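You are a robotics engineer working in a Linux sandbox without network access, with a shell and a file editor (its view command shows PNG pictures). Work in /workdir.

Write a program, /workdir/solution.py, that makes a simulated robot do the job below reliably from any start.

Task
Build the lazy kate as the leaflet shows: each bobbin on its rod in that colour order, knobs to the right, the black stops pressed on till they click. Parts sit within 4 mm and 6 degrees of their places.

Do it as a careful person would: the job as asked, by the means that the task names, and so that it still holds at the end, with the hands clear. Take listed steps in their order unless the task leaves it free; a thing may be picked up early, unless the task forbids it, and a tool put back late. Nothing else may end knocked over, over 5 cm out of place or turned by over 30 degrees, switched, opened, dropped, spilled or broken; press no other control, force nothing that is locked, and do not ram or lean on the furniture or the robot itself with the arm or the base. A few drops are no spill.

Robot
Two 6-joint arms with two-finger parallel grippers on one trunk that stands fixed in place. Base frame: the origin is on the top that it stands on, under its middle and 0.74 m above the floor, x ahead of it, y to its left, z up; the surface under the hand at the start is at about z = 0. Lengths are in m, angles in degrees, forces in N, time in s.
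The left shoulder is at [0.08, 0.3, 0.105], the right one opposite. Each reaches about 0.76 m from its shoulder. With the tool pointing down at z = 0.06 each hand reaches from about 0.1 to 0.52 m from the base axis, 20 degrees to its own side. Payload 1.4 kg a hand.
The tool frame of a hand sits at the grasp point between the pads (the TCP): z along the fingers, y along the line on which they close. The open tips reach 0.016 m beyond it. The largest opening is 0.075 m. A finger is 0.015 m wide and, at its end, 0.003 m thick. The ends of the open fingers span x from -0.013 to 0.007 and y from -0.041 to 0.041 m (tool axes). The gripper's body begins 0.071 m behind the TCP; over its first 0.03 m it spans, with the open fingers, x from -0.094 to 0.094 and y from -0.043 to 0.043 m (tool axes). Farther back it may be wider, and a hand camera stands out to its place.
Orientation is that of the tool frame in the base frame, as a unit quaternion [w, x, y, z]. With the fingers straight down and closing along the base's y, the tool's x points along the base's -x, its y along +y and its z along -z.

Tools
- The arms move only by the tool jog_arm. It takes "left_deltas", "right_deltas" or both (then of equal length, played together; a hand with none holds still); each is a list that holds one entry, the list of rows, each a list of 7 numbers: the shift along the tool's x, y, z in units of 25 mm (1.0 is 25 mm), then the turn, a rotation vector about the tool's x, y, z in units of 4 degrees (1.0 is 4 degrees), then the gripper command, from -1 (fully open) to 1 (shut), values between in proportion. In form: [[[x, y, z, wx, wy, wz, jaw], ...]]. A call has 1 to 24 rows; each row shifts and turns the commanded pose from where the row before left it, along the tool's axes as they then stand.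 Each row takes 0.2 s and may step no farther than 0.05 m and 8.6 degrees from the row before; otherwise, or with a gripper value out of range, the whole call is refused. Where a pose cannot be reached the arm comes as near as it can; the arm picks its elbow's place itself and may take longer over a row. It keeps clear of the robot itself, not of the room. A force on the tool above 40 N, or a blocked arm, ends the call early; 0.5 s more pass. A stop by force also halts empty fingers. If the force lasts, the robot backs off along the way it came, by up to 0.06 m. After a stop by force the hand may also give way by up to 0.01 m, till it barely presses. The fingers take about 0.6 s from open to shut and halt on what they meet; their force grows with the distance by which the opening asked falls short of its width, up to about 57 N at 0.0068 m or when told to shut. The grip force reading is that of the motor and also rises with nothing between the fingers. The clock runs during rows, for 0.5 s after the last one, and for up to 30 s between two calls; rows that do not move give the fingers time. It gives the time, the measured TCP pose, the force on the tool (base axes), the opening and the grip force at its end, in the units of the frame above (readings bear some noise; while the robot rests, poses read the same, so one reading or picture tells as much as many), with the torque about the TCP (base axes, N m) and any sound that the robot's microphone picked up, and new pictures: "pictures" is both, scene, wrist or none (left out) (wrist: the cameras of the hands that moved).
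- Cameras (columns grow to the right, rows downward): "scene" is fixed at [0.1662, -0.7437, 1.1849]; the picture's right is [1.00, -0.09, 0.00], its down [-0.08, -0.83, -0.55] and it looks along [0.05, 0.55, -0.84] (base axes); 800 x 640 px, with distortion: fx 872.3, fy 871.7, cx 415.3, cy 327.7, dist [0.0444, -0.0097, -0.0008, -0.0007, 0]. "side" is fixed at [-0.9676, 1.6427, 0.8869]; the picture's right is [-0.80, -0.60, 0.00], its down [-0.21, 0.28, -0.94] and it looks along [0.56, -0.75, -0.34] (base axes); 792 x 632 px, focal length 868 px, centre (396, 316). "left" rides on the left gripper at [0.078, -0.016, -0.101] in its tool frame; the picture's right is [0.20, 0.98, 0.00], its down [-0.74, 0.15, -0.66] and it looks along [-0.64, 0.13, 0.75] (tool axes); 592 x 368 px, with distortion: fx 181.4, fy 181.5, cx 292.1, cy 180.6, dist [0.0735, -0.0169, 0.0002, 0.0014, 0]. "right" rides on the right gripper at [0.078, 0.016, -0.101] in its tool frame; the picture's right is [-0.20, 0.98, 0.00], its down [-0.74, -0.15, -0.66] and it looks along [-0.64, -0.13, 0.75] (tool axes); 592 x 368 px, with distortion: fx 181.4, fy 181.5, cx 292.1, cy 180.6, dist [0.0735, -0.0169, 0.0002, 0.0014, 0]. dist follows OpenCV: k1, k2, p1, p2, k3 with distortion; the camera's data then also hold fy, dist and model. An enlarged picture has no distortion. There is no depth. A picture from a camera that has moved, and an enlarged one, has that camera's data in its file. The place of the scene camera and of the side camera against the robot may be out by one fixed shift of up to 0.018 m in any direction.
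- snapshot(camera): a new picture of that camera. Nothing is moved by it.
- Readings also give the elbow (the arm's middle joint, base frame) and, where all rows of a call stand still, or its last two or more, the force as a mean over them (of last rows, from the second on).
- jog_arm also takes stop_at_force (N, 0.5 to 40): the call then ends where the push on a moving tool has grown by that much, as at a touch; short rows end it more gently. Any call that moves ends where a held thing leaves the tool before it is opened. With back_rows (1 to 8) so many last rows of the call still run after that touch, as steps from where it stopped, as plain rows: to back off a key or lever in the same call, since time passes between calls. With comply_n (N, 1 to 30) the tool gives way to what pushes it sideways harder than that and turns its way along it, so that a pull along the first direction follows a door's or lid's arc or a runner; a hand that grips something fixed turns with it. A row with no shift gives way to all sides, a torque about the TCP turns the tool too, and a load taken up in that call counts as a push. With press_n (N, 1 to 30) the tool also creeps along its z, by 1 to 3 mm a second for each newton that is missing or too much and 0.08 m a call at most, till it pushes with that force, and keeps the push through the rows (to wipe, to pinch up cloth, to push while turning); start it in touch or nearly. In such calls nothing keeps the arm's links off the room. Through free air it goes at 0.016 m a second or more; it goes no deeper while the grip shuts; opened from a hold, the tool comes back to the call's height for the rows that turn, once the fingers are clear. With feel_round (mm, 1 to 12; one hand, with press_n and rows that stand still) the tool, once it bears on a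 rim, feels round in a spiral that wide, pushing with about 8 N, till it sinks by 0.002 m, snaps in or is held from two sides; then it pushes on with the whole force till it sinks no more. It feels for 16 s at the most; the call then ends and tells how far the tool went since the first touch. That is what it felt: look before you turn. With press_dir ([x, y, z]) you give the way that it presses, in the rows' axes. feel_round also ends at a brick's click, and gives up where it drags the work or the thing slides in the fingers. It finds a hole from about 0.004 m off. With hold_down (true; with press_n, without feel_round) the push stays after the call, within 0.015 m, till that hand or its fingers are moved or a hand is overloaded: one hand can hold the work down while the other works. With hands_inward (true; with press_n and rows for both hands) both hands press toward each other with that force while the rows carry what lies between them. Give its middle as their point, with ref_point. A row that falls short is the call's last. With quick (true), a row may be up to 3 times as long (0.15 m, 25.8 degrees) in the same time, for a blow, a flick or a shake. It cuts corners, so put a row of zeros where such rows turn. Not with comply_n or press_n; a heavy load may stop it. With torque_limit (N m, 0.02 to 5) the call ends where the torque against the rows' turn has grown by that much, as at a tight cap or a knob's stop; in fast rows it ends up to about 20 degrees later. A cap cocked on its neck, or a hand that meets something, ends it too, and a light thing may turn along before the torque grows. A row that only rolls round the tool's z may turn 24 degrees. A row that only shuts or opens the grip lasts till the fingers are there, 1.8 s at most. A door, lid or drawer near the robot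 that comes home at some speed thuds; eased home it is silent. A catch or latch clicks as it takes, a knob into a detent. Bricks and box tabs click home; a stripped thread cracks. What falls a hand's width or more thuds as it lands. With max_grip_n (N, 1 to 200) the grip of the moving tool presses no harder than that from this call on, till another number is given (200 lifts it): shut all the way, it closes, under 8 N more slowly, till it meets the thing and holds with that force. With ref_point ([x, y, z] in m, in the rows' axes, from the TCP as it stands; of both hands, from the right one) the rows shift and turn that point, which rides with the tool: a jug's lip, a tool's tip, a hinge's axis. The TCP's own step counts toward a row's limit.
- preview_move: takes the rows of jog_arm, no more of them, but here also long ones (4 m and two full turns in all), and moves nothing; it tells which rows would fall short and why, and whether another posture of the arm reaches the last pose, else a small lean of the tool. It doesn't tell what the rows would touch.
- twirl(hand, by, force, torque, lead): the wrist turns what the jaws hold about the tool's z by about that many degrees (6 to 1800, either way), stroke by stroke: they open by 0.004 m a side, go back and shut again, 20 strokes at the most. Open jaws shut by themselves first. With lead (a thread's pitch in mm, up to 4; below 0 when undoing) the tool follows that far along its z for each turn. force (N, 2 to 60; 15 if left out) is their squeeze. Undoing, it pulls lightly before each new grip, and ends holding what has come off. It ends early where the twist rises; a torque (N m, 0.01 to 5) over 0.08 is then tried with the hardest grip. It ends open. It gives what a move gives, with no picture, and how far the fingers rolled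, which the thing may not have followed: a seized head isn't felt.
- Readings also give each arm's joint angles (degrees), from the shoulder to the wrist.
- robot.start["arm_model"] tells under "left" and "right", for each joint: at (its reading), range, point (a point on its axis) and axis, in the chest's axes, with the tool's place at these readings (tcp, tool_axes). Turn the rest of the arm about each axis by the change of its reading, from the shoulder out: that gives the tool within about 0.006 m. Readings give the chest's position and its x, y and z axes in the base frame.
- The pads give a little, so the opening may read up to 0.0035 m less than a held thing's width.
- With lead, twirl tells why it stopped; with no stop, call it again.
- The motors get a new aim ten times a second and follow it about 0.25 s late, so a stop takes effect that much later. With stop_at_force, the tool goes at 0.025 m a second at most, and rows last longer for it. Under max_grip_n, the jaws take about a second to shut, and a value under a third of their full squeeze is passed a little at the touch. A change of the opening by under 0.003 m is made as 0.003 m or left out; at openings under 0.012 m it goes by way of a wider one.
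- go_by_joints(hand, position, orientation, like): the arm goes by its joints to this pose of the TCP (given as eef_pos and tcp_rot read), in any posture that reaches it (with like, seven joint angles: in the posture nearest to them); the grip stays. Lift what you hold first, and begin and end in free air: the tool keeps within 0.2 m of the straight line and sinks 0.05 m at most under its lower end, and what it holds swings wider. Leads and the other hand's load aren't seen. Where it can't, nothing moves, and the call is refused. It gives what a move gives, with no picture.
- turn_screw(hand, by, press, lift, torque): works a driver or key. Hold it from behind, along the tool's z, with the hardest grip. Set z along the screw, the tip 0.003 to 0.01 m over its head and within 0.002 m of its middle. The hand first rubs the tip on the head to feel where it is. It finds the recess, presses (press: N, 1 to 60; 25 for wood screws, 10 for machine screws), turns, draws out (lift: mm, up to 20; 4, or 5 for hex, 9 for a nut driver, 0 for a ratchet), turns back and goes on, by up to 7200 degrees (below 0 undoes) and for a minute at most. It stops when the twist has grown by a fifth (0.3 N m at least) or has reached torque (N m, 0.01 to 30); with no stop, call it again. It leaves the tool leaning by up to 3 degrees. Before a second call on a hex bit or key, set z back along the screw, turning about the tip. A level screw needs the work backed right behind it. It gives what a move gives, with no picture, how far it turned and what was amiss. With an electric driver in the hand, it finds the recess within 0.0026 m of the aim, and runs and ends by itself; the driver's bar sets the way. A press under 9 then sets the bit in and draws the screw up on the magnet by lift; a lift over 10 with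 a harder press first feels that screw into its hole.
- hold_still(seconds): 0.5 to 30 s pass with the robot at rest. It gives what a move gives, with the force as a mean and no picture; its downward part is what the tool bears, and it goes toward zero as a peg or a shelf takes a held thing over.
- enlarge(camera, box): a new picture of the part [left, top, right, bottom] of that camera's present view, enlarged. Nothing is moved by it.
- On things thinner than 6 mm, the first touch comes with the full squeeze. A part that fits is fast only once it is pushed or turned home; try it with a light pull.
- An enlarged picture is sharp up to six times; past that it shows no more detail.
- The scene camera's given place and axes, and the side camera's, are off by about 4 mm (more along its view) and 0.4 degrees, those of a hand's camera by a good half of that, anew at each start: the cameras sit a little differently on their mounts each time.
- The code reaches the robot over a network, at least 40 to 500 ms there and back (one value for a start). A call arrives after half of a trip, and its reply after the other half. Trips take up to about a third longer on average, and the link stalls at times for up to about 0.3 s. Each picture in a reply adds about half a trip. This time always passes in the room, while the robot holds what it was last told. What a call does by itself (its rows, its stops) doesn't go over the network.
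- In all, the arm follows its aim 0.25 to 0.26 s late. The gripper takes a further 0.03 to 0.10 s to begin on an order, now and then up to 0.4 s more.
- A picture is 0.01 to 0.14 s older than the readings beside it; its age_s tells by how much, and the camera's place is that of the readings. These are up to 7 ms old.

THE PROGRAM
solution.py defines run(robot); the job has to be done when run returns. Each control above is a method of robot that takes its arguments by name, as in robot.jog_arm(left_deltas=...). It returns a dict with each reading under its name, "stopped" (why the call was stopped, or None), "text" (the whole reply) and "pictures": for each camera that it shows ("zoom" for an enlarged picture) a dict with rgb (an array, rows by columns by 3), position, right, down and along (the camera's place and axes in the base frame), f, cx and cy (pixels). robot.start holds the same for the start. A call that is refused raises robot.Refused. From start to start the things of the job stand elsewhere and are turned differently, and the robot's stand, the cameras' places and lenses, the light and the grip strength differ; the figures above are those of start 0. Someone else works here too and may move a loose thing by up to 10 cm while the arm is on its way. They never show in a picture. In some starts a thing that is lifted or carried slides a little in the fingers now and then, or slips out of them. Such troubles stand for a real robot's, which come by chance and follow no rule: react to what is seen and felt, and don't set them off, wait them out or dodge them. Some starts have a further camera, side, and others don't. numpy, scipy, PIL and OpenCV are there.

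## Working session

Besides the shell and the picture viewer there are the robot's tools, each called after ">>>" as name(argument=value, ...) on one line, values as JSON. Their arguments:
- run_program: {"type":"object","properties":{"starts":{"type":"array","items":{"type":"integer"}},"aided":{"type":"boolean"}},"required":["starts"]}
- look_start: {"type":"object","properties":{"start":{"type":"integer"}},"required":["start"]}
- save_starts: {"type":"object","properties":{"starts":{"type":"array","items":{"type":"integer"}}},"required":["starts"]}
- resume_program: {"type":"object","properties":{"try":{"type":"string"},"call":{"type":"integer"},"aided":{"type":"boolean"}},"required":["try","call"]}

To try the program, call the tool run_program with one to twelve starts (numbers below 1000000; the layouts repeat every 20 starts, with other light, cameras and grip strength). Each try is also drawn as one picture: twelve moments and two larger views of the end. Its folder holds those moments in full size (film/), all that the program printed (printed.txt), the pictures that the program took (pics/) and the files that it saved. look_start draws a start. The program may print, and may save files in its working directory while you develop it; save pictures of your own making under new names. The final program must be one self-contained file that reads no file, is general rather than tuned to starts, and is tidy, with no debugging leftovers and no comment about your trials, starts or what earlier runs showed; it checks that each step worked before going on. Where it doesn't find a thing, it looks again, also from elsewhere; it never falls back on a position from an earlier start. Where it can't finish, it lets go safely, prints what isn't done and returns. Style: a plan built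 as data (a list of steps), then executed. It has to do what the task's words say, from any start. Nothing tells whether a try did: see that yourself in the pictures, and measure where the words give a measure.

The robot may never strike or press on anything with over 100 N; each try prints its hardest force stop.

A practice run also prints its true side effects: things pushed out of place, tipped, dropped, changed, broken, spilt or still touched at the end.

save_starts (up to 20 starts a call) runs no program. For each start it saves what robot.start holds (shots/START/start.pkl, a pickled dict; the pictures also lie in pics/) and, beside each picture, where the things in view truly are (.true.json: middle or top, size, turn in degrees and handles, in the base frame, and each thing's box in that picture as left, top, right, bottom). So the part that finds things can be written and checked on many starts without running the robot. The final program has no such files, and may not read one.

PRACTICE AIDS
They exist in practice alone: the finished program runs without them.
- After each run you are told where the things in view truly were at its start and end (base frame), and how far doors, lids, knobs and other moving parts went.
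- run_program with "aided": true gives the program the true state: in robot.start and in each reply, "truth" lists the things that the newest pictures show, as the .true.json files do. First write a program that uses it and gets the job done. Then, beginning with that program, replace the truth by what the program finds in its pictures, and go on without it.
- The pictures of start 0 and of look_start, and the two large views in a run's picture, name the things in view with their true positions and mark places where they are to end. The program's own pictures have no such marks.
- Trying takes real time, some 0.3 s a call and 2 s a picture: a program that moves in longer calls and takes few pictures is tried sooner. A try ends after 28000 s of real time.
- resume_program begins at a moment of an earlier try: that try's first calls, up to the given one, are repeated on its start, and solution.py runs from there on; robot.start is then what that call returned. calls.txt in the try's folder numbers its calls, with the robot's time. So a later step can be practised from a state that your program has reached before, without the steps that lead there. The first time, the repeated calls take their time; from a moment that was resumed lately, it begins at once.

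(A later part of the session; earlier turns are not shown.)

```bash
cd /workdir && cat src/e_arms.py src/f_kit.py
```

```text
# ---------------------------------------------------------------- the arms

JOINTS = [0, 1, 3, 4, 5, 6]
JOINT_DOUBT = np.array([1, 1, 1.2, 2.5, 2.2, 2.2]) * DEG
STIFFNESS = np.array([290, 290, 290, 13.5, 13.5, 13.5])  # N m per radian
PLAY = spread(1.0, 0.35)
FULL_OPENING = 75


class Hand(Node):
    """A gripper. Its unknowns are the offsets of the six joint readings and a play that changes as it moves."""
    size = 12

    def __init__(self, side, start):
        super().__init__(side, np.eye(4))
        model, chest = start["arm_model"][side], pose(start["chest position"], np.transpose(start["chest axes"]))
        self.zero, self.limits = np.radians(model["at"])[JOINTS], np.radians(model["range"])[JOINTS]
        self.pivots = apply(chest, np.array(model["point"])[JOINTS])
        self.axes = unit(np.array(model["axis"])[JOINTS]) @ chest[:3, :3].T
        self.home = chest @ pose(model["tcp"], square(np.transpose(model["tool_axes"])))
        self.errors = np.zeros(12)
        self.read(start)
        self.command, self.asked_opening, self.held = self.reading, FULL_OPENING, None
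        self.mount = inv(self.reading) @ camera_pose(start["pictures"][side])

    def chain(self, joints):
        """The tool's pose, its twist per joint and the joints' places."""
        R, t, axes, pivots = np.eye(3), np.zeros(3), [], []
        for axis, pivot, angle in zip(self.axes, self.pivots, joints - self.zero):
            axes.append(R @ axis)
            pivots.append(R @ pivot + t)
            R = R @ rot(axis * angle)
            t = pivots[-1] - R @ pivot
        T = pose(t, R) @ self.home
        return T, np.c_[np.cross(axes, T[:3, 3] - pivots) @ T[:3, :3], axes @ T[:3, :3]].T, np.array(pivots)

    def solve(self, T):
        """The joint readings at which the tool truly has this pose, or None."""
        joints = self.zero.copy()
        joints[0] = np.arctan2(*(T[1::-1, 3] - self.pivots[0, 1::-1]))
        for _ in range(50):
            now, jacobian, _ = self.chain(joints)
            miss = pose_twist(inv(now) @ T)
            if np.abs(miss).max() < 1e-4:
                return joints - self.errors[:6]
            step = np.linalg.solve(jacobian.T @ jacobian + 1e-5 * np.eye(6), jacobian.T @ miss)
            joints += step * min(1, 0.5 / np.abs(step).max())
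        return None

    def nearest(self, T, slack=3):
        """Joint readings within their ranges that put the tool at this place, turned as nearly as can be."""
        low, high = (self.limits + np.array([slack, -slack]) * DEG).T
        joints, weights = self.solve(T), np.repeat([1, 0.01], 3)
        if joints is not None and np.all((low <= joints) & (joints <= high)):
            return joints
        joints = np.clip(self.zero if joints is None else joints, low, high)
        for _ in range(30):
            now, jacobian, _ = self.chain(joints + self.errors[:6])
            jacobian, miss = weights[:, None] * jacobian, weights * pose_twist(inv(now) @ T)
            free = np.ones(6, bool)
            for _ in range(3):
                step = np.linalg.solve((jacobian * free).T @ (jacobian * free) + 2e-5 * np.eye(6), miss @ jacobian * free)
                free &= ~((joints <= low) & (step < 0) | (joints >= high) & (step > 0))
            joints = np.clip(joints + step * min(1, 0.3 / (np.abs(step).max() + 1e-9)), low, high)
        return joints

    def tool(self, joints):
        """The tool's true pose at these joint readings."""
        return self.chain(joints + self.errors[:6])[0]

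    def feasible(self, T, slack=3):
        return self.tool(self.nearest(T, slack))

    def pushing(self, T, force, point):
        """The pose to ask of the soft joints so that the tool stays at T while it pushes so at a point."""
        joints = self.nearest(T, 0)
        now, jacobian, _ = self.chain(joints + self.errors[:6])
        wrench = np.r_[force @ T[:3, :3], np.cross(point - T[:3, 3], force) @ T[:3, :3]]
        return T @ inv(now) @ self.tool(joints + wrench @ jacobian / STIFFNESS)

    def slack(self, T):
        """Degrees left to the nearest joint limit at this pose."""
        joints = self.solve(T)
        return -90 if joints is None else np.min([joints - self.limits[:, 0], self.limits[:, 1] - joints]) / DEG

    def error(self, joints):
        """The true pose of the tool as seen from the pose that is read."""
        return inv(self.chain(joints)[0]) @ self.chain(joints + self.errors[:6])[0] @ twist_pose(self.errors[6:])

    def reading_at(self, T):
        joints = self.solve(T)
        return T @ inv(self.error(self.joints if joints is None else joints))

    def presumed_command(self):
        """What the joints are aiming at after a call that fell short, as the force tells."""
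        if np.linalg.norm(self.force) < 10:
            return self.reading
        return self.reading_at(self.pushing(self.T, -self.force, self.T[:3, 3]))

    @contextmanager
    def supposed_at(self, T):
        """Within this block the world has the arm at another pose."""
        kept = self.local, self.shape, self.links.shape
        self.local, self.links.shape = T, link_shape(self.chain(self.nearest(T, 0))[2])
        self.shape = self.shape if self.held else gripper_shape(self.asked_opening)
        yield
        self.local, self.shape, self.links.shape = kept

    def grips(self, part):
        return -5 < self.opening - part.kind.width < 2

    def read(self, reply):
        w, *xyz = reply[self.name + "_tcp_rot"]
        self.reading = pose(reply[self.name + "_eef_pos"], Rotation.from_quat([*xyz, w]).as_matrix())
        self.joints = np.radians(reply[self.name + "_joint angles"])[JOINTS]
        self.force = np.array(reply[self.name + "_force"])
        self.opening = reply[self.name + "_grip_width"] / MM
        self.shape = gripper_shape(round(self.opening, 1))
        self.twists = np.c_[self.chain(self.joints + self.errors[:6])[1], np.eye(6)]
        self.restore(self.errors)

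    def basis(self):
        return self.twists

    def nudge(self, step):
        self.restore(self.errors + step)

    def memento(self):
        return self.errors

    def restore(self, memento):
        self.errors = memento
        self.local = self.reading @ self.error(self.joints)


class Setback(Exception):
    """Something didn't go as planned; the step is to be tried again."""


class Unreachable(Setback):
    """A motion couldn't be planned; nothing has moved."""


class Scenery(Node):
    """Something that is only in the way."""
    size = 0


class Rig:
    """The robot's motions and cameras, which keep the world model up to date."""

    def __init__(self, robot):
        self.robot, self.world = robot, World()
        self.troubles = Setback, robot.Refused, np.linalg.LinAlgError
        self.left, self.right = self.hands = [Hand(side, robot.start) for side in ("left", "right")]
        for hand in self.hands:
            self.world.add(hand, np.r_[JOINT_DOUBT, PLAY])
            hand.camera = self.world.add(Node(hand.name, hand.mount, parent=hand), spread(2, 0.25))
            hand.links = self.world.add(Scenery("links", np.eye(4), link_shape(hand.chain(hand.joints)[2])))
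        self.scene = self.world.add(Node("scene", camera_pose(robot.start["pictures"]["scene"])), spread(7, 0.4))
        self.lenses = {camera: View(robot.start["pictures"][camera.name], camera)
                       for camera in (self.scene, self.left.camera, self.right.camera)}

    def call(self, tool, **arguments):
        reply = getattr(self.robot, tool)(**arguments)
        for hand in self.hands:
            if hand.held and re.search("heard:.*(snap|click)", reply["text"]):
                hand.held.clicked = True
            joints = hand.joints
            hand.read(reply)
            keep = np.r_[np.ones(6), np.full(6, np.exp(-np.linalg.norm(hand.joints - joints) / (50 * DEG)))]
            hand.restore(hand.errors * keep)
            self.world.cov[hand.slot] *= keep[:, None]
            self.world.cov[:, hand.slot] *= keep
            self.world.loosen(hand, np.r_[np.zeros(6), PLAY * np.sqrt(1.01 - keep[-1] ** 2)])
            hand.links.shape = link_shape(hand.chain(hand.joints)[2])
        return reply

    def play(self, tracks):
        """Send each hand along its list of commanded poses; tells whether all of them were within reach."""
        count = max(map(len, tracks.values()))
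        for first in range(0, count, 24):
            pieces = {hand: [hand.command] + [track[min(k, len(track) - 1)] for k in range(first, min(first + 24, count))]
                      for hand, track in tracks.items()}
            rows = {hand.name + "_deltas": [[[*(pose_twist(inv(A) @ B) / spread(25, 4)).tolist(),
                                              1 - 2 * hand.asked_opening / FULL_OPENING]
                                             for A, B in zip(piece, piece[1:])]] for hand, piece in pieces.items()}
            reply = self.call("jog_arm", **rows)
            short = [hand for hand in pieces if reply["stopped"] or f"{hand.name} hand out of reach" in reply["text"]]
            for hand, piece in pieces.items():
                hand.command = hand.presumed_command() if hand in short else piece[-1]
            if reply["stopped"]:
                raise Setback(reply["stopped"])
            for hand in self.hands:
                if hand.held and not hand.grips(hand.held):
                    raise Setback(f"the {hand.held.name} slipped from the fingers")
            if short:
                return False
        return True

    def move(self, paths, speed=25):
        """Move the hands through true poses, by at most `speed` millimetres a row."""
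        return self.play({hand: glide([hand.command] + [hand.reading_at(T) for T in path], speed, min(speed / 3, 8))
                          for hand, path in paths.items()})

    def nudge(self, hand, goals, speed):
        """As `move`, but reckoned from where the hand has come to rest, so that its lag is kept out."""
        lag = hand.command @ inv(hand.reading)
        self.play({hand: glide([hand.command] + [lag @ hand.reading_at(T) for T in goals], speed, speed / 2)})

    def settle(self, hand, goal, mm=1.0, degrees=0.6, point=np.eye(4)):
        """Work a point that rides with the hand towards its goal against the joints' friction; ease off if it is held up."""
        command, first = hand.command, gap(hand.T @ point, goal @ point)[0]
        for _ in range(4):
            miss = gap(hand.T @ point, goal @ point)
            if miss[0] < mm and miss[1] < degrees:
                return
            share = np.clip(1 - 1 / max(miss[0], 1), 0.55, 1)
            self.play({hand: glide([hand.command, hand.command @ inv(hand.T) @ blend(hand.T, goal, share)], 4, 2)})
        if gap(hand.T @ point, goal @ point)[0] > max(2 * mm, 0.7 * first):
            self.play({hand: glide([hand.command, command], 4, 2)})

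    def grip(self, hand, opening):
        hand.asked_opening = opening
        self.play({hand: [hand.command] * 2})

    def clearance(self, hand, T, ignore=(), opening=None, limit=14):
        """Millimetres between the hand at this pose, with what it holds, and all else."""
        points = apply(T, gripper_shape(round(hand.opening if opening is None else opening)).skin)
        if hand.held:
            points = np.vstack([points, apply(T @ hand.held.local, hand.held.shape.skin)])
        room = min(limit * MM, points[:, 2].min())
        for node in self.world.nodes:
            if node.shape is not None and node not in (hand, hand.links, hand.held, *ignore):
                room = node.shape.distance(points, node.T, room)
        return room / MM

    def elbow_room(self):
        """Millimetres between either gripper and the other arm, up to what the robot wants."""
        return min(other.links.shape.distance(apply(hand.T, hand.shape.skin), np.eye(4), 35 * MM)
                   for hand, other in (self.hands, self.hands[::-1])) / MM

    def in_sight(self, camera, points):
        """The share of these points that a camera sees."""
        lens, eye, local = self.lenses[camera], camera.T[:3, 3], apply(inv(camera.T), points)
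        core, _, _, screened = self.world.cast(eye, unit(points - eye))
        free = np.minimum(core, screened) > np.linalg.norm(local, axis=1) - MM
        return np.mean(free & (local[:, 2] > 0) & lens.inside(lens.pixels(local), 25))

    def route(self, hand, goal):
        """Poses that take the hand up, across by its joints and down to the goal, clear of all that is in the way."""
        opening = hand.opening if hand.held else max(hand.opening, hand.asked_opening)
        with hand.supposed_at(goal):
            crowded = self.elbow_room() < 10
        if crowded or hand.slack(goal) < 0:
            raise Unreachable(f"the {hand.name} hand can't reach its goal")
        rooms = [self.clearance(hand, T, opening=opening) - 3 for T in (hand.T, goal)]
        for margin in (10, 4, -5):
            for height in np.arange(max(hand.T[2, 3], goal[2, 3]), 0.26, 0.012):
                first, last = (hand.nearest(pose((*T[:2, 3], height), T[:3, :3])) for T in (hand.T, goal))
                count = int(max(np.abs(last - first).max() / (6 * DEG), gap(hand.tool(first), hand.tool(last))[0] / 22)) + 1
                across = [hand.tool(joints) for joints in np.linspace(first, last, count + 1)]
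                up, down = glide([hand.T, across[0]], 22, 6)[:-1], glide([across[-1], goal], 22, 6)
                legs = (across, margin), (up, min(margin, rooms[0])), (down, min(margin, rooms[1]))
                if all(self.clearance(hand, T, opening=opening) >= room for leg, room in legs for T in leg):
                    return [hand.feasible(T, 1) for T in up] + across + [hand.feasible(T, 1) for T in down[:-1]] + [goal]
        raise Unreachable(f"the {hand.name} hand has no free way")

    def travel(self, hand, goal):
        for _ in range(2):
            self.move({hand: self.route(hand, goal)}, 28)
            if np.any(np.greater(gap(hand.reading, hand.command), (6, 2.5))):
                hand.command = hand.reading
            if np.all(np.less(gap(hand.T, goal), (7, 3))):
                return
        raise Setback(f"the {hand.name} hand didn't get to its goal")

    def picture(self, camera, points=None, zoom=1.0):
        """A view from a camera, enlarged round these points by `zoom` at the most."""
        lens = self.lenses[camera]
        if points is None:
            picture = self.robot.snapshot(camera=camera.name)["pictures"][camera.name]
        else:
            uv = np.clip(lens.pixels(apply(inv(camera.T), np.atleast_2d(points))), 0, lens.extent)
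            half = lens.extent / 2 * np.clip(np.max(1.1 * np.ptp(uv, axis=0) / lens.extent), 1 / zoom, 1)
            middle = np.clip((uv.min(0) + uv.max(0)) / 2, half, lens.extent - half)
            box = np.r_[middle - half, middle + half].tolist()
            picture = self.robot.enlarge(camera=camera.name, box=box)["pictures"]["zoom"]
        if camera.parent is not None:
            hand = camera.parent
            hand.reading = camera_pose(picture) @ inv(hand.mount)
            hand.restore(hand.errors)
        return View(picture, camera)


# ---------------------------------------------------------------- the kit

def end_grasp(side, lean, room):
    """Fingertips round a knob or a stop, leaning away from the board that will be `room` from its middle."""
    sin, cos = np.sin(lean * DEG), np.cos(lean * DEG)
    height = 7 * sin + 16 * cos - 6
    edge = 5.2 * cos + 16 * sin + (19 - height - 5.2 * sin + 16 * cos) * np.tan(max(42 - lean, 0) * DEG)
    return shift(0, side * (edge + 2 - room), height) @ aim(-90 * side, -lean * side)


def blunt_grasp(lean):
    """Fingertips round a knob, with their straight edges towards the board."""
    sin, cos = np.sin(lean * DEG), np.cos(lean * DEG)
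    return shift(0, 9 - 7 * cos - 16 * sin, 5.2 * sin + 16 * cos - 6) @ aim(-90, lean)


ROLLS = [turn(Y, angle) for angle in (0, -10, 10, -20, 20, -30, 30, -40, 40)]


@dataclass(eq=False)
class Kind:
    """A kind of part: its width in the jaws, how far above a grasp the fingers are clear of it, how far off
    its seat it may seem, the poses of the tool on it (best first) and the turns that leave it as it is."""
    width: float
    headroom: float
    play: tuple
    grasps: list
    turns: list


BASE = Kind(0, 0, (1, 1, 1, 1), [], [np.eye(4)])
BOARD = Kind(12, 42, (3.5, 3.5, 3.2, 4),
             [shift(x, 0, 17) @ aim(0, 0, lean) for x, lean in ((-10, 15), (-20, 22), (-30, 28), (0, 5))],
             [np.eye(4), turn(Z, 180)])
BOBBIN = Kind(44, 52, (4.5, 9, 5.5, 4), [shift(y=7) @ aim(-90, lean) for lean in (-33, -26, -18, -10)],
              ROLLS + [turn(Z, 180) @ roll for roll in ROLLS])
ROD = Kind(22, 30, (4, 6, 4, 4),
           [end_grasp(-1, 25, 12), end_grasp(-1, 20, 12), blunt_grasp(24), blunt_grasp(18), end_grasp(-1, 15, 12),
            blunt_grasp(30)], ROLLS)
STOP = Kind(22, 30, (4, 6, 4, 5), [end_grasp(1, lean, 9.6) for lean in (38, 45, 30, 24)], ROLLS)
POST = Kind(12, 62, (3.5, 3.5, 4, 6), [shift(z=36) @ aim(-90, lean) @ shift(-1, 0, -16) for lean in (-20, -28, -10, 0)],
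            [np.eye(4), turn(Z, 180)])

# Slides in the fingers that are tried when a held part isn't seen where it was: millimetres down, degrees round.
SLIDES = [(0, -21), (0, -14), (0, -7), (0, 7), (0, 14), (0, 21), (10, 0), (20, 0)]

BOARD_Z = SLOT_FLOOR + 31
ROD_Z = BOARD_Z + HOLE_Z
KNOB_Y = -SLOT_Y - 6 - 12
STOP_Y = SLOT_Y + 6 + 10
FAR, MIDDLE, NEAR = SLOT_X + HOLE_PITCH, SLOT_X, SLOT_X - HOLE_PITCH


def drawn(tip_y, x=0.0, z=0.0):
    """A rod against its seat when its tip is there, swivelled in the right board's hole."""
    hole, lever = shift(y=-SLOT_Y - KNOB_Y), max(tip_y + SLOT_Y, 50)
    return hole @ turn(X, z / lever / DEG) @ turn(Z, -x / lever / DEG) @ inv(hole) @ shift(y=tip_y - ROD_TIP - KNOB_Y)


# Each part: its kind and shape, its cradle (against the tray) and its seat (against the base).
KIT = {
    "base": (BASE, base_shape(), (0, 0, 18), (0, 0, 0)),
    "right board": (BOARD, board_shape(), (2, 335, 39), (SLOT_X, -SLOT_Y, BOARD_Z)),
    "left board": (BOARD, board_shape(), (2, 395, 39), (SLOT_X, SLOT_Y, BOARD_Z)),
    "teal bobbin": (BOBBIN, bobbin_shape("teal"), (6.6, 165, 34.4), (FAR, 0, ROD_Z)),
    "yellow bobbin": (BOBBIN, bobbin_shape("yellow"), (-83.4, 165, 34.4), (MIDDLE, 0, ROD_Z)),
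    "red bobbin": (BOBBIN, bobbin_shape("red"), (96.6, 165, 34.4), (NEAR, 0, ROD_Z)),
    "far rod": (ROD, rod_shape(), (-72.8, -376.8, 26.8), (FAR, KNOB_Y, ROD_Z)),
    "middle rod": (ROD, rod_shape(), (2.2, -376.8, 26.8), (MIDDLE, KNOB_Y, ROD_Z)),
    "near rod": (ROD, rod_shape(), (77.2, -376.8, 26.8), (NEAR, KNOB_Y, ROD_Z)),
    "far stop": (STOP, stop_shape(), (14.2, 265.5, 18.5), (FAR, STOP_Y, ROD_Z)),
    "middle stop": (STOP, stop_shape(), (-40.8, 265.5, 18.5), (MIDDLE, STOP_Y, ROD_Z)),
    "near stop": (STOP, stop_shape(), (-95.8, 265.5, 18.5), (NEAR, STOP_Y, ROD_Z)),
    "post": (POST, post_shape(), (92.2, 265.1, 10), (POST_X, 0, POST_FLOOR)),
}


class Part(Node):
    """A part of the kit. `lay` is where it was picked up, `grasp` the tool's pose on it, `placing` its turn in its seat."""

    def __init__(self, name, kind, shape, cradle, seat, tray):
        super().__init__(name, shift(*cradle), shape, tray)
        self.kind, self.seat = kind, shift(*seat)
        self.round, self.clicked, self.astray = kind in (BOBBIN, ROD, STOP), False, False
        self.cradle = self.lay = self.local
        self.placing = self.grasp = np.eye(4)

    def upright(self):
        """Its pose, with no roll about the axis if it is round."""
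        return level(self.T) if self.round else self.T

    def corners(self, margin=0):
        """The corners of a box round it, in the base frame."""
        low, high = self.shape.skin.min(0), self.shape.skin.max(0)
        return apply(self.T, (low + high) / 2 + SIGNS * ((high - low) / 2 + margin * MM))

    def resting(self, floor):
        """Its pose if it came to rest below where it is, on a floor that high above the table."""
        heading = np.arctan2(-self.T[0, 1], self.T[1, 1])
        return pose((*self.T[:2, 3], floor * MM - self.shape.skin[:, 2].min()), rot(Z * heading))

    def askew(self):
        """Whether it has slid far from where the fingers took it."""
        return bool(np.any(np.greater(gap(inv(self.local), self.grasp), (12, 14))))

    def miss(self):
        """How far it is from its seat: millimetres and degrees, in the base's axes."""
        T = inv(self.base.T @ self.seat) @ self.T
        if self.round:
            T = level(T)
        return min((pose_twist(T @ symmetry) / spread(1, 1) for symmetry in self.kind.turns),
                   key=lambda twist: np.linalg.norm(twist[3:]))

    def tip(self):
        """A rod's tip: millimetres aside of its seat, to the left of the base's middle and above its seat."""
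        return (apply(inv(self.base.T) @ self.T, ROD_TIP * MM * Y) - self.seat[:3, 3] * (1, 0, 1)) / MM

    def lodged(self):
        """Whether it is at its seat or, being a rod, in its hole in the right board."""
        if self.kind is not ROD:
            return np.linalg.norm(self.miss()[:3]) < 15
        hole = (inv(self.T) @ self.base.T @ self.seat @ shift(y=-SLOT_Y - KNOB_Y))[:3, 3] / MM
        return np.hypot(hole[0], hole[2]) < 8 and self.tip()[1] > -SLOT_Y - 1.5
```

```bash
cd /workdir && cat src/d_vision.py; cat lg.sh stats.sh shares.py sh2.py x3.py x6.py hook.py off.py
```

```text
# ---------------------------------------------------------------- what is where, and how surely

PIXEL_ORIGIN = -0.5
EDGE_NOISE = 1.2


class Node:
    """A rigid thing or a camera, placed against its parent. Its unknowns are a twist in its own axes."""
    size = 6

    def __init__(self, name, local, shape=None, parent=None):
        self.name, self.local, self.shape, self.parent = name, local, shape, parent
        self.slot = slice(0, 0)

    @property
    def T(self):
        return self.local if self.parent is None else self.parent.T @ self.local

    def basis(self):
        return np.eye(6)[:, :self.size]

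    def nudge(self, step):
        self.local = self.local @ twist_pose(self.basis() @ step)

    def memento(self):
        return self.local

    def restore(self, memento):
        self.local = memento


class View:
    """A picture and the node of the camera that took it."""

    def __init__(self, picture, camera):
        self.camera, self.rgb = camera, picture["rgb"]
        self.focus = np.array([picture["f"], picture.get("fy", picture["f"])])
        self.centre = np.array([picture["cx"], picture["cy"]]) + PIXEL_ORIGIN
        self.dist = picture.get("dist")
        self.extent = np.array(self.rgb.shape[1::-1])
        self.smooth = cv2.GaussianBlur(self.rgb.astype(np.float32), (0, 0), 0.6)

    def pixels(self, points):
        """Pixels of points that are given in the camera's frame."""
        p = points[..., :2] / np.maximum(points[..., 2:], 1e-3)
        if self.dist is not None:
            k1, k2, p1, p2, _ = self.dist
            x, y = p[..., 0], p[..., 1]
            r2 = np.minimum(x * x + y * y, 3.5)
            gain = 1 + k1 * r2 + k2 * r2 * r2
            p = np.stack([x * gain + 2 * p1 * x * y + p2 * (r2 + 2 * x * x),
                          y * gain + 2 * p2 * x * y + p1 * (r2 + 2 * y * y)], -1)
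        return p * self.focus + self.centre

    def inside(self, uv, margin):
        return np.all((uv > margin) & (uv < self.extent - 1 - margin), -1)

    def colours(self, uv, image=None):
        uv = uv.astype(np.float32)
        return cv2.remap(self.smooth if image is None else image, uv[..., 0], uv[..., 1], cv2.INTER_LINEAR,
                         borderMode=cv2.BORDER_REPLICATE)


def camera_pose(picture):
    return pose(picture["position"], square(np.array([picture["right"], picture["down"], picture["along"]]).T))


def edge_odds(step, expected, known):
    """Log odds that a step of tone is the expected edge rather than a plain face or another edge."""
    def density(centre, width):
        return np.exp(-0.5 * np.sum(((step - centre) / width) ** 2, -1)) / np.prod(width, -1)

    chroma = np.linalg.norm(expected[..., 1:], axis=-1, keepdims=True)
    width = np.concatenate([0.35 + 0.2 * np.abs(expected[..., :1]) + 0.1 * chroma,
                            0.07 + 0.15 * chroma + 0.15 * np.abs(expected[..., 1:])], -1)
    any_edge = density(0, np.array([0.7, 0.3, 0.3]))
    plain = density(0, np.array([0.06, 0.035, 0.035]))
    this_edge = np.where(known, density(0.85 * expected, width), any_edge)
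    return np.clip(np.log((0.9 * this_edge + 0.1 * any_edge + 1e-9) / (0.3 * plain + 0.7 * any_edge + 1e-9)) + 1, -2, 4)


class Marks:
    """Points on the edges that a view should show, with the step of tone to expect across each."""

    def __init__(self, world, view, things, spacing, reach):
        self.view, self.things = view, things
        camera = view.camera.T
        rows = []
        for index, thing in enumerate(things):
            T = inv(camera) @ thing.T
            outline = thing.shape.outline(inv(T)[:3, 3])
            points = apply(T, outline[:, :3])
            uv = view.pixels(points)
            seen = (points[:, 2] > 0.015) & view.inside(uv, 3)
            outline, points, uv = outline[seen], points[seen], uv[seen]
            along, hollow, vague = (view.pixels(points + outline[:, k:k + 3] @ T[:3, :3].T) - uv for k in (3, 6, 9))
            travelled = np.cumsum(np.linalg.norm(along, axis=1)) // spacing
            pick = np.flatnonzero(np.diff(travelled, prepend=0))
            normal = unit(along)[:, ::-1] * [1, -1]
            rows.append(np.c_[np.full(len(uv), index), outline[:, :3], points, uv, normal,
                              np.sign(np.sum(hollow * normal, 1)), np.sum(vague * normal, 1)][pick])
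        rows = np.vstack(rows)
        points, normal = rows[:, 4:7], rows[:, 9:11]
        aside = np.c_[normal, np.zeros(len(rows))] * points[:, 2:] * reach / view.focus[0]
        rays = unit(np.vstack([points, points + aside, points - aside])) @ camera[:3, :3].T
        core, look, owner, screened = (a.reshape(3, len(rows), *a.shape[1:]) for a in world.cast(camera[:3, 3], rays))
        own = np.array([world.nodes.index(t) for t in things])[rows[:, 0].astype(int)]
        for side, sign in ((1, 1), (2, -1)):
            look[side, (rows[:, 11] == sign) & (owner[side] == own), 0] -= 0.75
        distance = np.linalg.norm(points, axis=1)
        keep = (core[0] > distance - 0.1 * MM) & np.all(screened > distance, 0)
        expected = (look[1] - look[2])[keep]
        self.known = ~np.isnan(expected[:, 0])
        self.expected = np.nan_to_num(expected)
        self.owner, self.local = rows[keep, 0].astype(int), rows[keep, 1:4]
        self.normal, self.vague = normal[keep], rows[keep, 12]

    def __len__(self):
        return len(self.owner)

    def linearise(self, world):
        """The marks' pixels, and how they move with the world's unknowns."""
        to_camera = inv(self.view.camera.T)
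        own_motion = world.motion(self.view.camera)
        uv, jacobian = np.zeros((len(self), 2)), np.zeros((len(self), 2, world.count))
        for index, thing in enumerate(self.things):
            mine = self.owner == index
            points = apply(to_camera @ thing.T, self.local[mine])
            uv[mine] = self.view.pixels(points)
            by_shift = np.stack([self.view.pixels(points + 1e-5 * axis) - uv[mine] for axis in (X, Y, Z)], -1) / 1e-5
            by_twist = np.concatenate([by_shift, np.cross(points[:, None], by_shift)], -1)
            jacobian[mine] = by_twist @ (adjoint(to_camera) @ (world.motion(thing) - own_motion))
        return uv, jacobian

    def odds(self, uv, reach, image=None):
        """Edge odds with the marks at these pixels (marks by trials by 2)."""
        aside = reach * self.normal[:, None]
        step = tone(self.view.colours(uv + aside, image)) - tone(self.view.colours(uv - aside, image))
        return np.where(self.view.inside(uv, 1), edge_odds(step, self.expected[:, None], self.known[:, None, None][..., 0]), -0.5)

    def candidates(self, uv, span, count=4):
        """The clearest edges along each mark's normal: their offsets in pixels and their odds."""
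        offsets = np.arange(-span - 2.5, span + 2.6, 0.5)
        track = uv[:, None] + offsets[:, None] * self.normal[:, None]
        tangent = (self.normal[:, ::-1] * [-1, 1])[:, None]
        profile = sum(self.view.colours(track + k * tangent) for k in (-1.5, 0, 1.5)) / 3
        slope = np.linalg.norm(profile[:, 6:-2] - profile[:, 2:-6], axis=-1)
        tones = tone(profile)
        odds = edge_odds(tones[:, 8:] - tones[:, :-8], self.expected[:, None], self.known[:, None])[:, 1:-1]
        before, here, after = slope[:, :-2], slope[:, 1:-1], slope[:, 2:]
        odds[(here <= before) | (here < after) | (here < 4) | ~self.view.inside(track[:, 5:-5], 2)] = -np.inf
        best = np.argsort(-odds, 1)[:, :count]
        place = offsets[5:-5] + 0.25 * (before - after) / np.minimum(before - 2 * here + after, -1e-6)
        return np.take_along_axis(place, best, 1), np.take_along_axis(odds, best, 1)


class Support:
    """How many of each thing's marks lay on fitting edges, view by view."""

    def __init__(self, marks=(), fitting=()):
        self.counts = defaultdict(list)
        for m, fits in zip(marks, fitting):
            for index, thing in enumerate(m.things):
                self.counts[thing].append((int(np.sum(fits[m.owner == index])), int(np.sum(m.owner == index))))

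    def share(self, thing, pick=min):
        """The share of fitting marks in the worst (or best) of the views that show the thing well; nan if none does."""
        least = max([15] + [0.25 * total for _, total in self.counts[thing]])
        return pick((found / total for found, total in self.counts[thing] if total >= least), default=np.nan)

    def score(self, thing, toll=0.4):
        return sum(found - toll * total for found, total in self.counts[thing])


class World:
    """All nodes with one joint covariance, corrected by fitting edges to pictures (an iterated Kalman filter)."""

    def __init__(self):
        self.nodes, self.count, self.cov = [], 0, np.zeros((0, 0))
        self.random = np.random.default_rng(0)

    def add(self, node, deviation=()):
        node.slot = slice(self.count, self.count + node.size)
        self.nodes.append(node)
        self.count += node.size
        self.cov = np.pad(self.cov, (0, node.size))
        self.loosen(node, deviation)
        return node

    def only(self, *nodes):
        """A world to search in that holds nothing but these nodes."""
        bare = World()
        bare.nodes = list(nodes)
        return bare

    def loosen(self, node, deviation, frame=None):
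        """Grow less sure of the node; the deviations are along its own axes or those of another frame."""
        root = np.diag(deviation) if frame is None else adjoint(inv(node.T) @ frame) * deviation
        self.cov[node.slot, node.slot] += root @ root.T

    def motion(self, node):
        """The node's twist in the base frame per unit of each unknown."""
        result = np.zeros((6, self.count))
        while node is not None:
            result[:, node.slot] = adjoint(node.T) @ node.basis()
            node = node.parent
        return result

    def hand_over(self, node, parent):
        """Let the node ride with another parent from now on."""
        change = np.eye(self.count)
        change[node.slot] = adjoint(inv(node.T)) @ (self.motion(node) - self.motion(parent))
        node.local = node.T if parent is None else inv(parent.T) @ node.T
        node.parent = parent
        self.cov = change @ self.cov @ change.T

    def put(self, node, parent, local, deviation):
        """Forget where the node was thought to be, and place it anew."""
        node.parent, node.local = parent, local
        self.cov[node.slot], self.cov[:, node.slot] = 0, 0
        self.loosen(node, deviation)

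    def cast(self, eye, rays):
        """Per ray: distance to the first core, tone and node of the first face, distance to the first screen."""
        depth, core, screened = np.full((3, len(rays)), np.inf)
        look, owner = np.full((len(rays), 3), np.nan), np.full(len(rays), -1)
        for index, node in enumerate(self.nodes):
            if node.shape is None:
                continue
            T = node.T
            for near, entry, deep, face, material in node.shape.hits(apply(inv(T), eye), rays @ T[:3, :3]):
                if material == SCREEN:
                    screened[near] = np.minimum(screened[near], entry)
                    continue
                core[near] = np.minimum(core[near], deep)
                first = entry < depth[near]
                depth[near[first]], owner[near[first]] = entry[first], index
                shade = 0.4 * (face[first] @ T[2, :3] - 1)
                look[near[first]] = tone(COLOURS[material]) + shade[:, None] * X
        return core, look, owner, screened

    def memento(self):
        return [node.memento() for node in self.nodes], self.cov.copy()

    def restore(self, memento):
        for node, kept in zip(self.nodes, memento[0]):
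            node.restore(kept)
        self.cov = memento[1].copy()

    def fit(self, views, things):
        """Correct all unknowns so that the edges of these things lie on those in the views, and tell how well they do."""
        values, vectors = np.linalg.eigh(self.cov)
        root = (vectors * np.sqrt(np.maximum(values, 0)))[:, values > 1e-13]
        start = self.memento()

        def move_to(state):
            self.restore(start)
            step = root @ state
            for node in self.nodes:
                if node.size:
                    node.nudge(step[node.slot])

        def sight(spacing, reach):
            marks = [m for m in (Marks(self, view, things, spacing, reach) for view in views) if len(m)]
            return [(m, uv, jacobian @ root) for m in marks for uv, jacobian in [m.linearise(self)]]

        state, covariance = np.zeros(root.shape[1]), np.eye(root.shape[1])
        support, sights = Support(), sight(7, 3)
        blur = np.percentile(np.concatenate([np.linalg.norm(J, axis=(1, 2)) for _, _, J in sights]), 80) if sights else 0
        while blur > 2.5:
            reach = float(np.clip(blur / 2.5, 2.5, 9))
            sights = sight(max(9, 2 * reach), reach)
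            if sights:
                state, covariance = self._gather(sights, state, covariance, reach)
                move_to(state)
            blur = 0 if reach < 4 else 1.2 * reach
        for widths in ((3, 2.2, 1.6, 1.2, 1), (1.4, 1, 0.8, 0.6, 0.6)):
            sights = sight(6, 2)
            if sights:
                state, covariance, fitting = self._settle(sights, state, widths)
                support = Support([m for m, _, _ in sights], fitting)
                move_to(state)
        self.cov = root @ covariance @ root.T
        self.surprise, self.sights = np.linalg.norm(state), sights  # dev
        return support

    def search(self, view, things, reach, step, yaws, count):
        """The likeliest places of things that moved together on the table, as poses of the first of them."""
        first, kept, found = things[0], things[0].local, []
        image = cv2.GaussianBlur(view.smooth, (0, 0), 1.2)
        ticks = np.arange(-reach, reach + 1, step) * MM
        offsets = np.stack(np.meshgrid(ticks, ticks, [0]), -1).reshape(-1, 3)
        to_camera, start = inv(view.camera.T), first.T
        for yaw in yaws:
            turned = pose(start[:3, 3], turn(Z, yaw)[:3, :3] @ start[:3, :3])
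            first.local = kept @ inv(start) @ turned
            marks = Marks(self, view, things, 9, 3)
            if len(marks):
                points = np.vstack([apply(things[i].T, p) for i, p in zip(marks.owner, marks.local)])
                score = np.concatenate([marks.odds(view.pixels(apply(to_camera, points[:, None] + part)), 3, image).sum(0)
                                        for part in np.array_split(offsets, len(offsets) // 1000 + 1)])
                grid = score.reshape(len(ticks), -1).astype(np.float32)
                peaks = np.flatnonzero(grid == cv2.dilate(grid, np.ones((5, 5))))
                found += [(score[i], pose(offsets[i]) @ turned) for i in peaks[np.argsort(-score[peaks])[:count]]]
        first.local = kept
        return sorted(found, key=lambda pair: -pair[0])[:count]
< truncated lines 309-346 >
...ief * offsets).sum(1) / (weight + 1e-9) + J @ origin
            trust = weight / (EDGE_NOISE * width / widths[-1]) ** 2
            covariance = np.linalg.inv(np.eye(len(state)) + J.T @ (J * trust[:, None]))
            state = covariance @ (J.T @ (trust * goal))
        fitting = np.split(weight > 0.4, np.cumsum([len(m) for m, _, _ in sights])[:-1])
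        return state[:count], covariance[:count, :count], fitting
#!/bin/bash
# lg.sh run from to : compact log between two call numbers
awk -v a=$2 -v b=$3 '/^#/{n=substr($1,2)+0} n>=a && n<=b' runs/$1/log.txt | grep -v ^TRUTH | sed -e 's/ t=[0-9.]*//; s/  */ /g; s/\[ /[/g; s/ \]/]/g' | cut -c1-${4:-150}
#!/bin/bash
for d in "$@"; do L=$d/log.txt; echo "$(basename $d) lineups $(grep -c '^line up' $L) second $(grep -c '^second' $L) between $(grep -c '^between' $L) postdips $(grep -c '^dipped \[' $L) refit $(grep -c '^REFIT' $L) setb $(grep -c '^SETBACK' $L) short $(grep -c 'out of reach' $L) heard $(grep -o 'heard: [a-z ]*' $L | sort | uniq -c | tr -s ' \n' ' ') Fmax $(grep -o 'F \[[^]]*\]' $L | tr -d 'F[]' | awk '{m=sqrt($1*$1+$2*$2+$3*$3); if(m>M)M=m} END{printf "%.0f",M}')"; done
import re,glob,sys,collections,numpy as np
D=collections.defaultdict(list)
for f in sorted(sum((glob.glob(f'runs/{a}*/log.txt') for a in sys.argv[1:]),[])):
    step=0
    for l in open(f):
        if l.startswith('=== check'): step=int(l.split()[3])+1
        m=re.match(r'(approach|check|line up|started|on tip|threaded|second hole)( [a-z ]+?)? ?[\[\d].*?(\[\(.*\)\])\s*$',l) or re.match(r'(approach)( [a-z ]+?) (\[\(.*\)\])',l)
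        if m:
            c=eval(m.group(3)); least=max([15]+[.25*t for _,t in c]); s=[a/b for a,b in c if b>=least]
            kind=(m.group(2) or '').split()[-1:] 
            D[(m.group(1),*kind,'boards' if step<3 else 'rods' if step<12 else 'stops' if step<15 else 'post' if step==15 else 'final')].append((max(s,default=np.nan),min(s,default=np.nan),f.split('/')[1][9:]))
for k,v in sorted(D.items()):
    a=np.array([x[:2] for x in v]); o=np.argsort(a[:,0])[:3]
    print(k,len(v),'nan',np.isnan(a[:,0]).sum(),'best-view: med %.2f low'%np.nanmedian(a[:,0]),[('%.2f'%v[i][0],v[i][2]) for i in o],'worst-view: med %.2f min %.2f'%(np.nanmedian(a[:,1]),np.nanmin(a[:,1])))
import sys
from sheet import sheet
d='/workdir/runs/'+sys.argv[1]+'/fit/'
sheet([d+n+'.png' for n in sys.argv[3:]],'/workdir/view/s.png',int(sys.argv[2]))
def run(robot):
    import traceback
    j, tag = begin(robot)
    first = 0 if tag is None else int(tag.split()[0]) + 1
    for k, step in enumerate(PLAN):
        if k < first: continue
        try:
            if j.carry_out(step):
                checkpoint(j, f"{k - 1} failed"); j.give_up(); print("NOT DONE from", step.label); _flush(None); return
        except Exception as e:
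            log("FAILED", k, traceback.format_exc()); print("failed", k, e); checkpoint(j, f"{k - 1} crashed"); return
        checkpoint(j, f"{k} {step.label}")
    print("built")
def displace(j, hand, name, x, y, yaw, floor=MAT_TOP):
    part = j.parts[name]; was = part.local; lay = part.lay; back = hand.T
    j.fetch(hand, part, [np.eye(4)])
    part.lay = shift(x, y, floor - part.shape.skin[:, 2].min() / MM) @ turn(Z, yaw)
    j.put_back(hand); j.travel(hand, back)
    log("MISCHIEF moved", name, part.T[:3, 3] / MM)
    j.world.put(part, j.tray, was, spread((0.7, 0.7, 0.15), (0.05, 0.05, 0.3))); part.lay = lay
def misbelieve(j, name, x, y, yaw):
    part = j.parts[name]; log("MISCHIEF belief", name, part.T[:3, 3] / MM); part.local = part.local @ shift(x, y, 0) @ turn(Z, yaw)
def drop_in_travel(j, name, share):
    """The fingers open for a moment part way along the next carry of this part."""
    route = j.route
    def once(hand, goal):
        path = route(hand, goal)
        if hand.held and hand.held.name == name:
            del j.route
            k = int(len(path) * share)
            if k: j.move({hand: path[:k]}, 28)
            log("MISCHIEF drop", name, hand.held.T[:3, 3] / MM)
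            j.call("jog_arm", **{hand.name + "_deltas": [[[0, 0, 0, 0, 0, 0, 1 - 2 * (hand.held.kind.width + 14) / 75]] * 5]})
            return path[min(k, len(path) - 1):]
        return path
    j.route = once
def let_slip(j, hand):
    log("MISCHIEF slip", hand.held.name)
    j.call("jog_arm", **{hand.name + "_deltas": [[[0, 0, 0, 0, 0, 0, 1 - 2 * (hand.held.kind.width + 14) / 75]] * 6]})
    j.call("jog_arm", **{hand.name + "_deltas": [[[0, 0, 0, 0, 0, 0, 1]] * 2]})
def run(robot):
    import traceback
    j, tag = begin(robot)
    first = 0 if tag is None else int(tag.split()[0]) + 1
    which = {872.3: 18, 722.7: 1, 683.4: 5, 740.2: 9, 681.2: 11, 718.6: 13, 722.0: 17, 724.4: 19}.get(round(float(_pk.load(open("start.pkl", "rb"))["pictures"]["scene"]["f"]), 2)); log("WHICH", which)
    mischief = {0: {12: lambda: displace(j, j.left, "far stop", -20, 228, 30), 13: lambda: displace(j, j.left, "middle stop", -100, 300, -30), 15: lambda: displace(j, j.left, "post", 40, 228, 20)},
                9: {3: lambda: drop_in_travel(j, "far rod", 0.85), 7: lambda: drop_in_travel(j, "yellow bobbin", 0), 13: lambda: drop_in_travel(j, "middle stop", 0.2)},
                1: {4: lambda: drop_in_travel(j, "teal bobbin", 0.5)},
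                10: {9: lambda: drop_in_travel(j, "near rod", 0), 12: lambda: drop_in_travel(j, "far stop", 0), 15: lambda: drop_in_travel(j, "post", 0)},
                14: {1: lambda: drop_in_travel(j, "right board", 0.9)},
                13: {2: lambda: displace(j, j.left, "left board", -50, 395, 0), 6: lambda: displace(j, j.right, "middle rod", 0, -230, -10), 7: lambda: displace(j, j.left, "yellow bobbin", -40, 165, 0, 11)},
                2: {4: lambda: let_slip(j, j.right), 8: lambda: let_slip(j, j.right), 10: lambda: drop_in_travel(j, "red bobbin", 1)}}.get(which, {})
    for k, step in enumerate(PLAN):
        if k < first: continue
        try:
            mischief.get(k, lambda: 0)()
            if j.carry_out(step):
                checkpoint(j, f"{k - 1} failed"); j.give_up(); print("NOT DONE from", step.label); _flush(None); return
        except Exception as e:
            log("FAILED", k, traceback.format_exc()); print("failed", k, e); checkpoint(j, f"{k - 1} crashed"); return
        checkpoint(j, f"{k} {step.label}")
    print("built")


# ================================================================ development only
import pickle as _pk, time as _time, os as _os, sys as _sys, types as _types, glob as _glob
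np.set_printoptions(precision=1, suppress=True, linewidth=220)
_S = dict(n=0, t=0, t0=_time.time(), fit=0)
def log(*a): _flush(None); print(*a, file=open("log.txt", "a"))
def tw(T): return pose_twist(T) / spread(1, 1)
_TRUTH = {}
def _watch(r):
    """Aided runs: keep the truth, and note loose things that are seen at a new place."""
    j = _S.get("job")
    if r.get("truth"): _TRUTH[_S["n"]] = r["truth"]
    for t in r.get("truth") or []:
        c = np.array(t.get("centre", t.get("top", (0, 0, 0))), float)
        if j is None or not any(w in t["name"] for w in ("bobbin", "side board", "stop", "post", "kate base")): continue
        mine = [p for p in j.parts.values() if p.name.split()[-1] == t["name"].split()[-1]]
        d = min(np.linalg.norm(p.corners().mean(0) - c) for p in mine); seen = _S.setdefault("seen", [])
        if d > 0.02 and not any(n == t["name"] and np.linalg.norm(c - o) < 0.01 for n, o in seen):
            seen.append((t["name"], c)); log("TRUTH", _S["n"], round(d / MM), t["name"], c / MM, t.get("turn"))
class _Proxy:
    def __init__(s, r): s._r = r; s.start = r.start; s.Refused = r.Refused
    def __getattr__(s, k):
        f = getattr(s._r, k)
        def g(**kw):
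            _S["n"] += 1
            r = f(**kw)
            if k in ("snapshot", "enlarge"): _watch(r)
            return r
        return g
_call = Rig.call
_REC = []
def _flush(self):
    if "pending" not in _S: return
    n, kw, r, rows = _S.pop("pending")
    o = f"#{n} t={r['time']} " + " ".join(f"{k}={v}" for k, v in kw.items() if "deltas" not in k) + (f" STOP[{r['stopped'][:150]}]" if r["stopped"] else "")
    for h, T, reading, joints, force, opening in rows:
        d = np.r_[(reading[:3, 3] - h.command[:3, 3]) / MM, rotvec(reading[:3, :3] @ h.command[:3, :3].T) / DEG]
        o += f" | {h.name[0]}{len(kw.get(h.name + '_deltas', [[]])[0])} at {T[:3, 3] / MM} off {d} F {force} w {opening:.1f}"
        _REC.append(dict(n=n, side=h.name, command=h.command, reading=reading, joints=joints, force=force, torque=r[h.name + "_torque"]))
    skip = ("time", "left_", "right_", "chest", "stopped", "left joints", "right joints")
    print(o, *["<" + l[:420] + ">" for l in r["text"].split("\n") if l and not l.startswith(skip)], file=open("log.txt", "a"))
def _logged(self, tool, **kw):
    _flush(self)
    r = _call(self, tool, **kw); _S["t"] = r["time"]; _S["job"] = self
    _S["pending"] = (_S["n"], kw, r, [(h, h.T, h.reading, h.joints, h.force, h.opening) for h in self.hands if h.name + "_deltas" in kw or kw.get("hand") == h.name])
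    return r
Rig.call = _logged
_fit = World.fit
def _drawn(self, views, things):
    t = _time.process_time(); sup = _fit(self, views, things); _S["fit"] += 1; t = _time.process_time() - t
    _os.makedirs("fit", exist_ok=True)
    for k, (m, _, _) in enumerate(self.sights if sup.counts else []):
        im = m.view.rgb.copy(); uv, _ = m.linearise(self); off, odds = m.candidates(uv, 3); ok = ((np.abs(off) < 1) & (odds > 0)).any(1)
        for p, o in zip(np.round(uv).astype(int), ok):
            if 0 <= p[0] < im.shape[1] and 0 <= p[1] < im.shape[0]: im[p[1], p[0]] = (0, 255, 0) if o else (255, 0, 255)
        cv2.imwrite(f"fit/{_S['n']:03d}_{k}{m.view.camera.name}{'' if len(things) > 1 else '_r'}.png", im[:, :, ::-1])
    log(f"#{_S['n']} fit {t:.1f}s surprise {self.surprise:.1f} " + " ".join(f"{''.join(w[:3] for w in n.name.split())}:" + ",".join(f"{a}/{b}" for a, b in c if b) for n, c in sup.counts.items() if sum(b for _, b in c) > 15 and (sup.share(n) < 0.7 or n.parent is not None and n.parent.name != 'tray' or n.name == 'base')))
    return sup
World.fit = _drawn
_look = Handler.look
def _kept(self, *shots, **kw):
    _os.makedirs("looks", exist_ok=True); _pk.dump(dict(_state(self, ""), cameras=[s[0].name for s in shots]), open(f"looks/look_{_S['n'] + len(shots):03d}.pkl", "wb"))
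    _look(self, *shots, **kw)
Handler.look = _kept
def _state(job, tag):
    return dict(clicked={k: p.clicked for k, p in job.parts.items()}, n=_S["n"], t=_S["t"], cov=job.world.cov, placing={k: (p.placing, p.grasp, p.lay) for k, p in job.parts.items()}, nodes=[(n.name, n.memento(), None if n.parent is None else job.world.nodes.index(n.parent)) for n in job.world.nodes],
                 hands=[(h.command, h.asked_opening, None if h.held is None else job.world.nodes.index(h.held), h.mount) for h in job.hands], tag=tag,
                 extra={k: v for k, v in vars(job).items() if k in ("clicked", "hands_ready")})
def checkpoint(job, tag=""):
    _flush(None); _pk.dump(_REC, open("rec.pkl", "wb")); _pk.dump(_TRUTH, open("truth.pkl", "wb"))
    _pk.dump(_state(job, tag), open(f"state_{_S['n']:03d}.pkl", "wb")); log(f"=== checkpoint {_S['n']} {tag} t={_S['t']} real={_time.time() - _S['t0']:.0f}")
def revive(robot):
    """A Job as it was at the call from which this try resumes."""
    run, n = open("/workdir/resume.txt").read().split()
    state = _pk.load(open(f"/workdir/runs/{run}/state_{int(n):03d}.pkl", "rb"))
    now = robot.start; robot.start = _pk.load(open(f"/workdir/runs/{run}/start.pkl", "rb")); _pk.dump(robot.start, open("start.pkl", "wb"))
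    job = Job(robot); N = job.world.nodes
    for h in job.hands: h.read(now if "left_eef_pos" in now else robot.hold_still(seconds=0.5)); h.links.shape = link_shape(h.chain(h.joints)[2])
    for node, (name, m, p) in zip(N, state["nodes"]): node.parent = None if p is None else N[p]; node.restore(m)
    for h, (c, o, held, mount) in zip(job.hands, state["hands"]): h.command, h.asked_opening, h.held, h.mount = c, o, None if held is None else N[held], mount
    for k, p in state.get("placing", {}).items(): job.parts[k].placing, job.parts[k].grasp, job.parts[k].lay = p
    for k, c in state.get("clicked", {}).items(): job.parts[k].clicked = c
    job.world.cov = state["cov"]; vars(job).update(state["extra"]); _S["n"] = state["n"]
    return job, state["tag"]
def begin(robot):
    robot = _Proxy(robot)
    if robot.start.get("time", 1) > 0.5 or "arm_model" not in robot.start: return revive(robot)
    _pk.dump({k: v for k, v in robot.start.items()}, open("start.pkl", "wb"))
    return Job(robot), None
"""offline: a Job at a checkpoint, with the pictures of given calls"""
import sys,pickle,json,glob,os,types,numpy as np,cv2,time
exec(''.join(open(f).read() for f in sorted(glob.glob('/workdir/src/*.py'))))
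np.set_printoptions(precision=1,suppress=True,linewidth=200)
log=print
def tw(T): return pose_twist(T)/spread(1,1)
def load_picture(path):
    p=json.load(open(path[:-4]+'.json')); p['rgb']=cv2.imread(path)[:,:,::-1].copy(); return p
def pic_of(run,call):
    calls=[l.split() for l in open(f'runs/{run}/calls.txt')]
    k=[int(c[0]) for c in calls if c[3] in('snapshot','enlarge')].index(call)
    return load_picture([f for f in sorted(glob.glob(f'runs/{run}/pics/*.png')) if '/000_' not in f][k])
def job_at(run,n,call=None,file='state'):
    R=types.SimpleNamespace(start=pickle.load(open(f'runs/{run}/start.pkl','rb')),Refused=KeyError); j=Job(R); N=j.world.nodes
    st=pickle.load(open(f'runs/{run}/{file}_{n:03d}.pkl','rb')); rec=pickle.load(open(f'runs/{run}/rec.pkl','rb'))
    for node,(name,m,p) in zip(N,st['nodes']): node.parent=None if p is None else N[p]; node.restore(m)
    for h,(c,o,held,mount) in zip(j.hands,st['hands']):
        h.command,h.asked_opening,h.held,h.mount=c,o,None if held is None else N[held],mount
        r=[r for r in rec if r['side']==h.name and r['n']<=(call or n)][-1]
        h.reading,h.joints=r['reading'],r['joints']; h.opening=h.held.kind.width-2 if h.held else o; h.shape=gripper_shape(h.opening)
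        h.twists=np.c_[h.chain(h.joints+h.errors[:6])[1],np.eye(6)]; h.restore(h.errors); h.links.shape=link_shape(h.chain(h.joints)[2])
    for k,p in st['placing'].items(): j.parts[k].placing,j.parts[k].grasp,j.parts[k].lay=p
    j.world.cov=st['cov']; return j
def feed(j,run,calls):
    it=iter(calls)
    def f(camera,**kw):
        p=pic_of(run,next(it)); return dict(pictures={camera:p,'zoom':p})
    j.robot.snapshot=j.robot.enlarge=f
def overlay(j,path):
    ims=[]
    for v in j.views:
        m=Marks(j.world,v,j.things,4,2); im=v.rgb.copy()
        uv,_=m.linearise(j.world); off,odds=m.candidates(uv,3); ok=((np.abs(off)<1)&(odds>0)).any(1)
        for p,o in zip(np.round(uv).astype(int),ok):
            if 0<=p[0]<im.shape[1] and 0<=p[1]<im.shape[0]: im[p[1],p[0]]=(0,255,0) if o else (255,0,255)
        ims.append(im[:368,:592])
    return np.hstack(ims)
```

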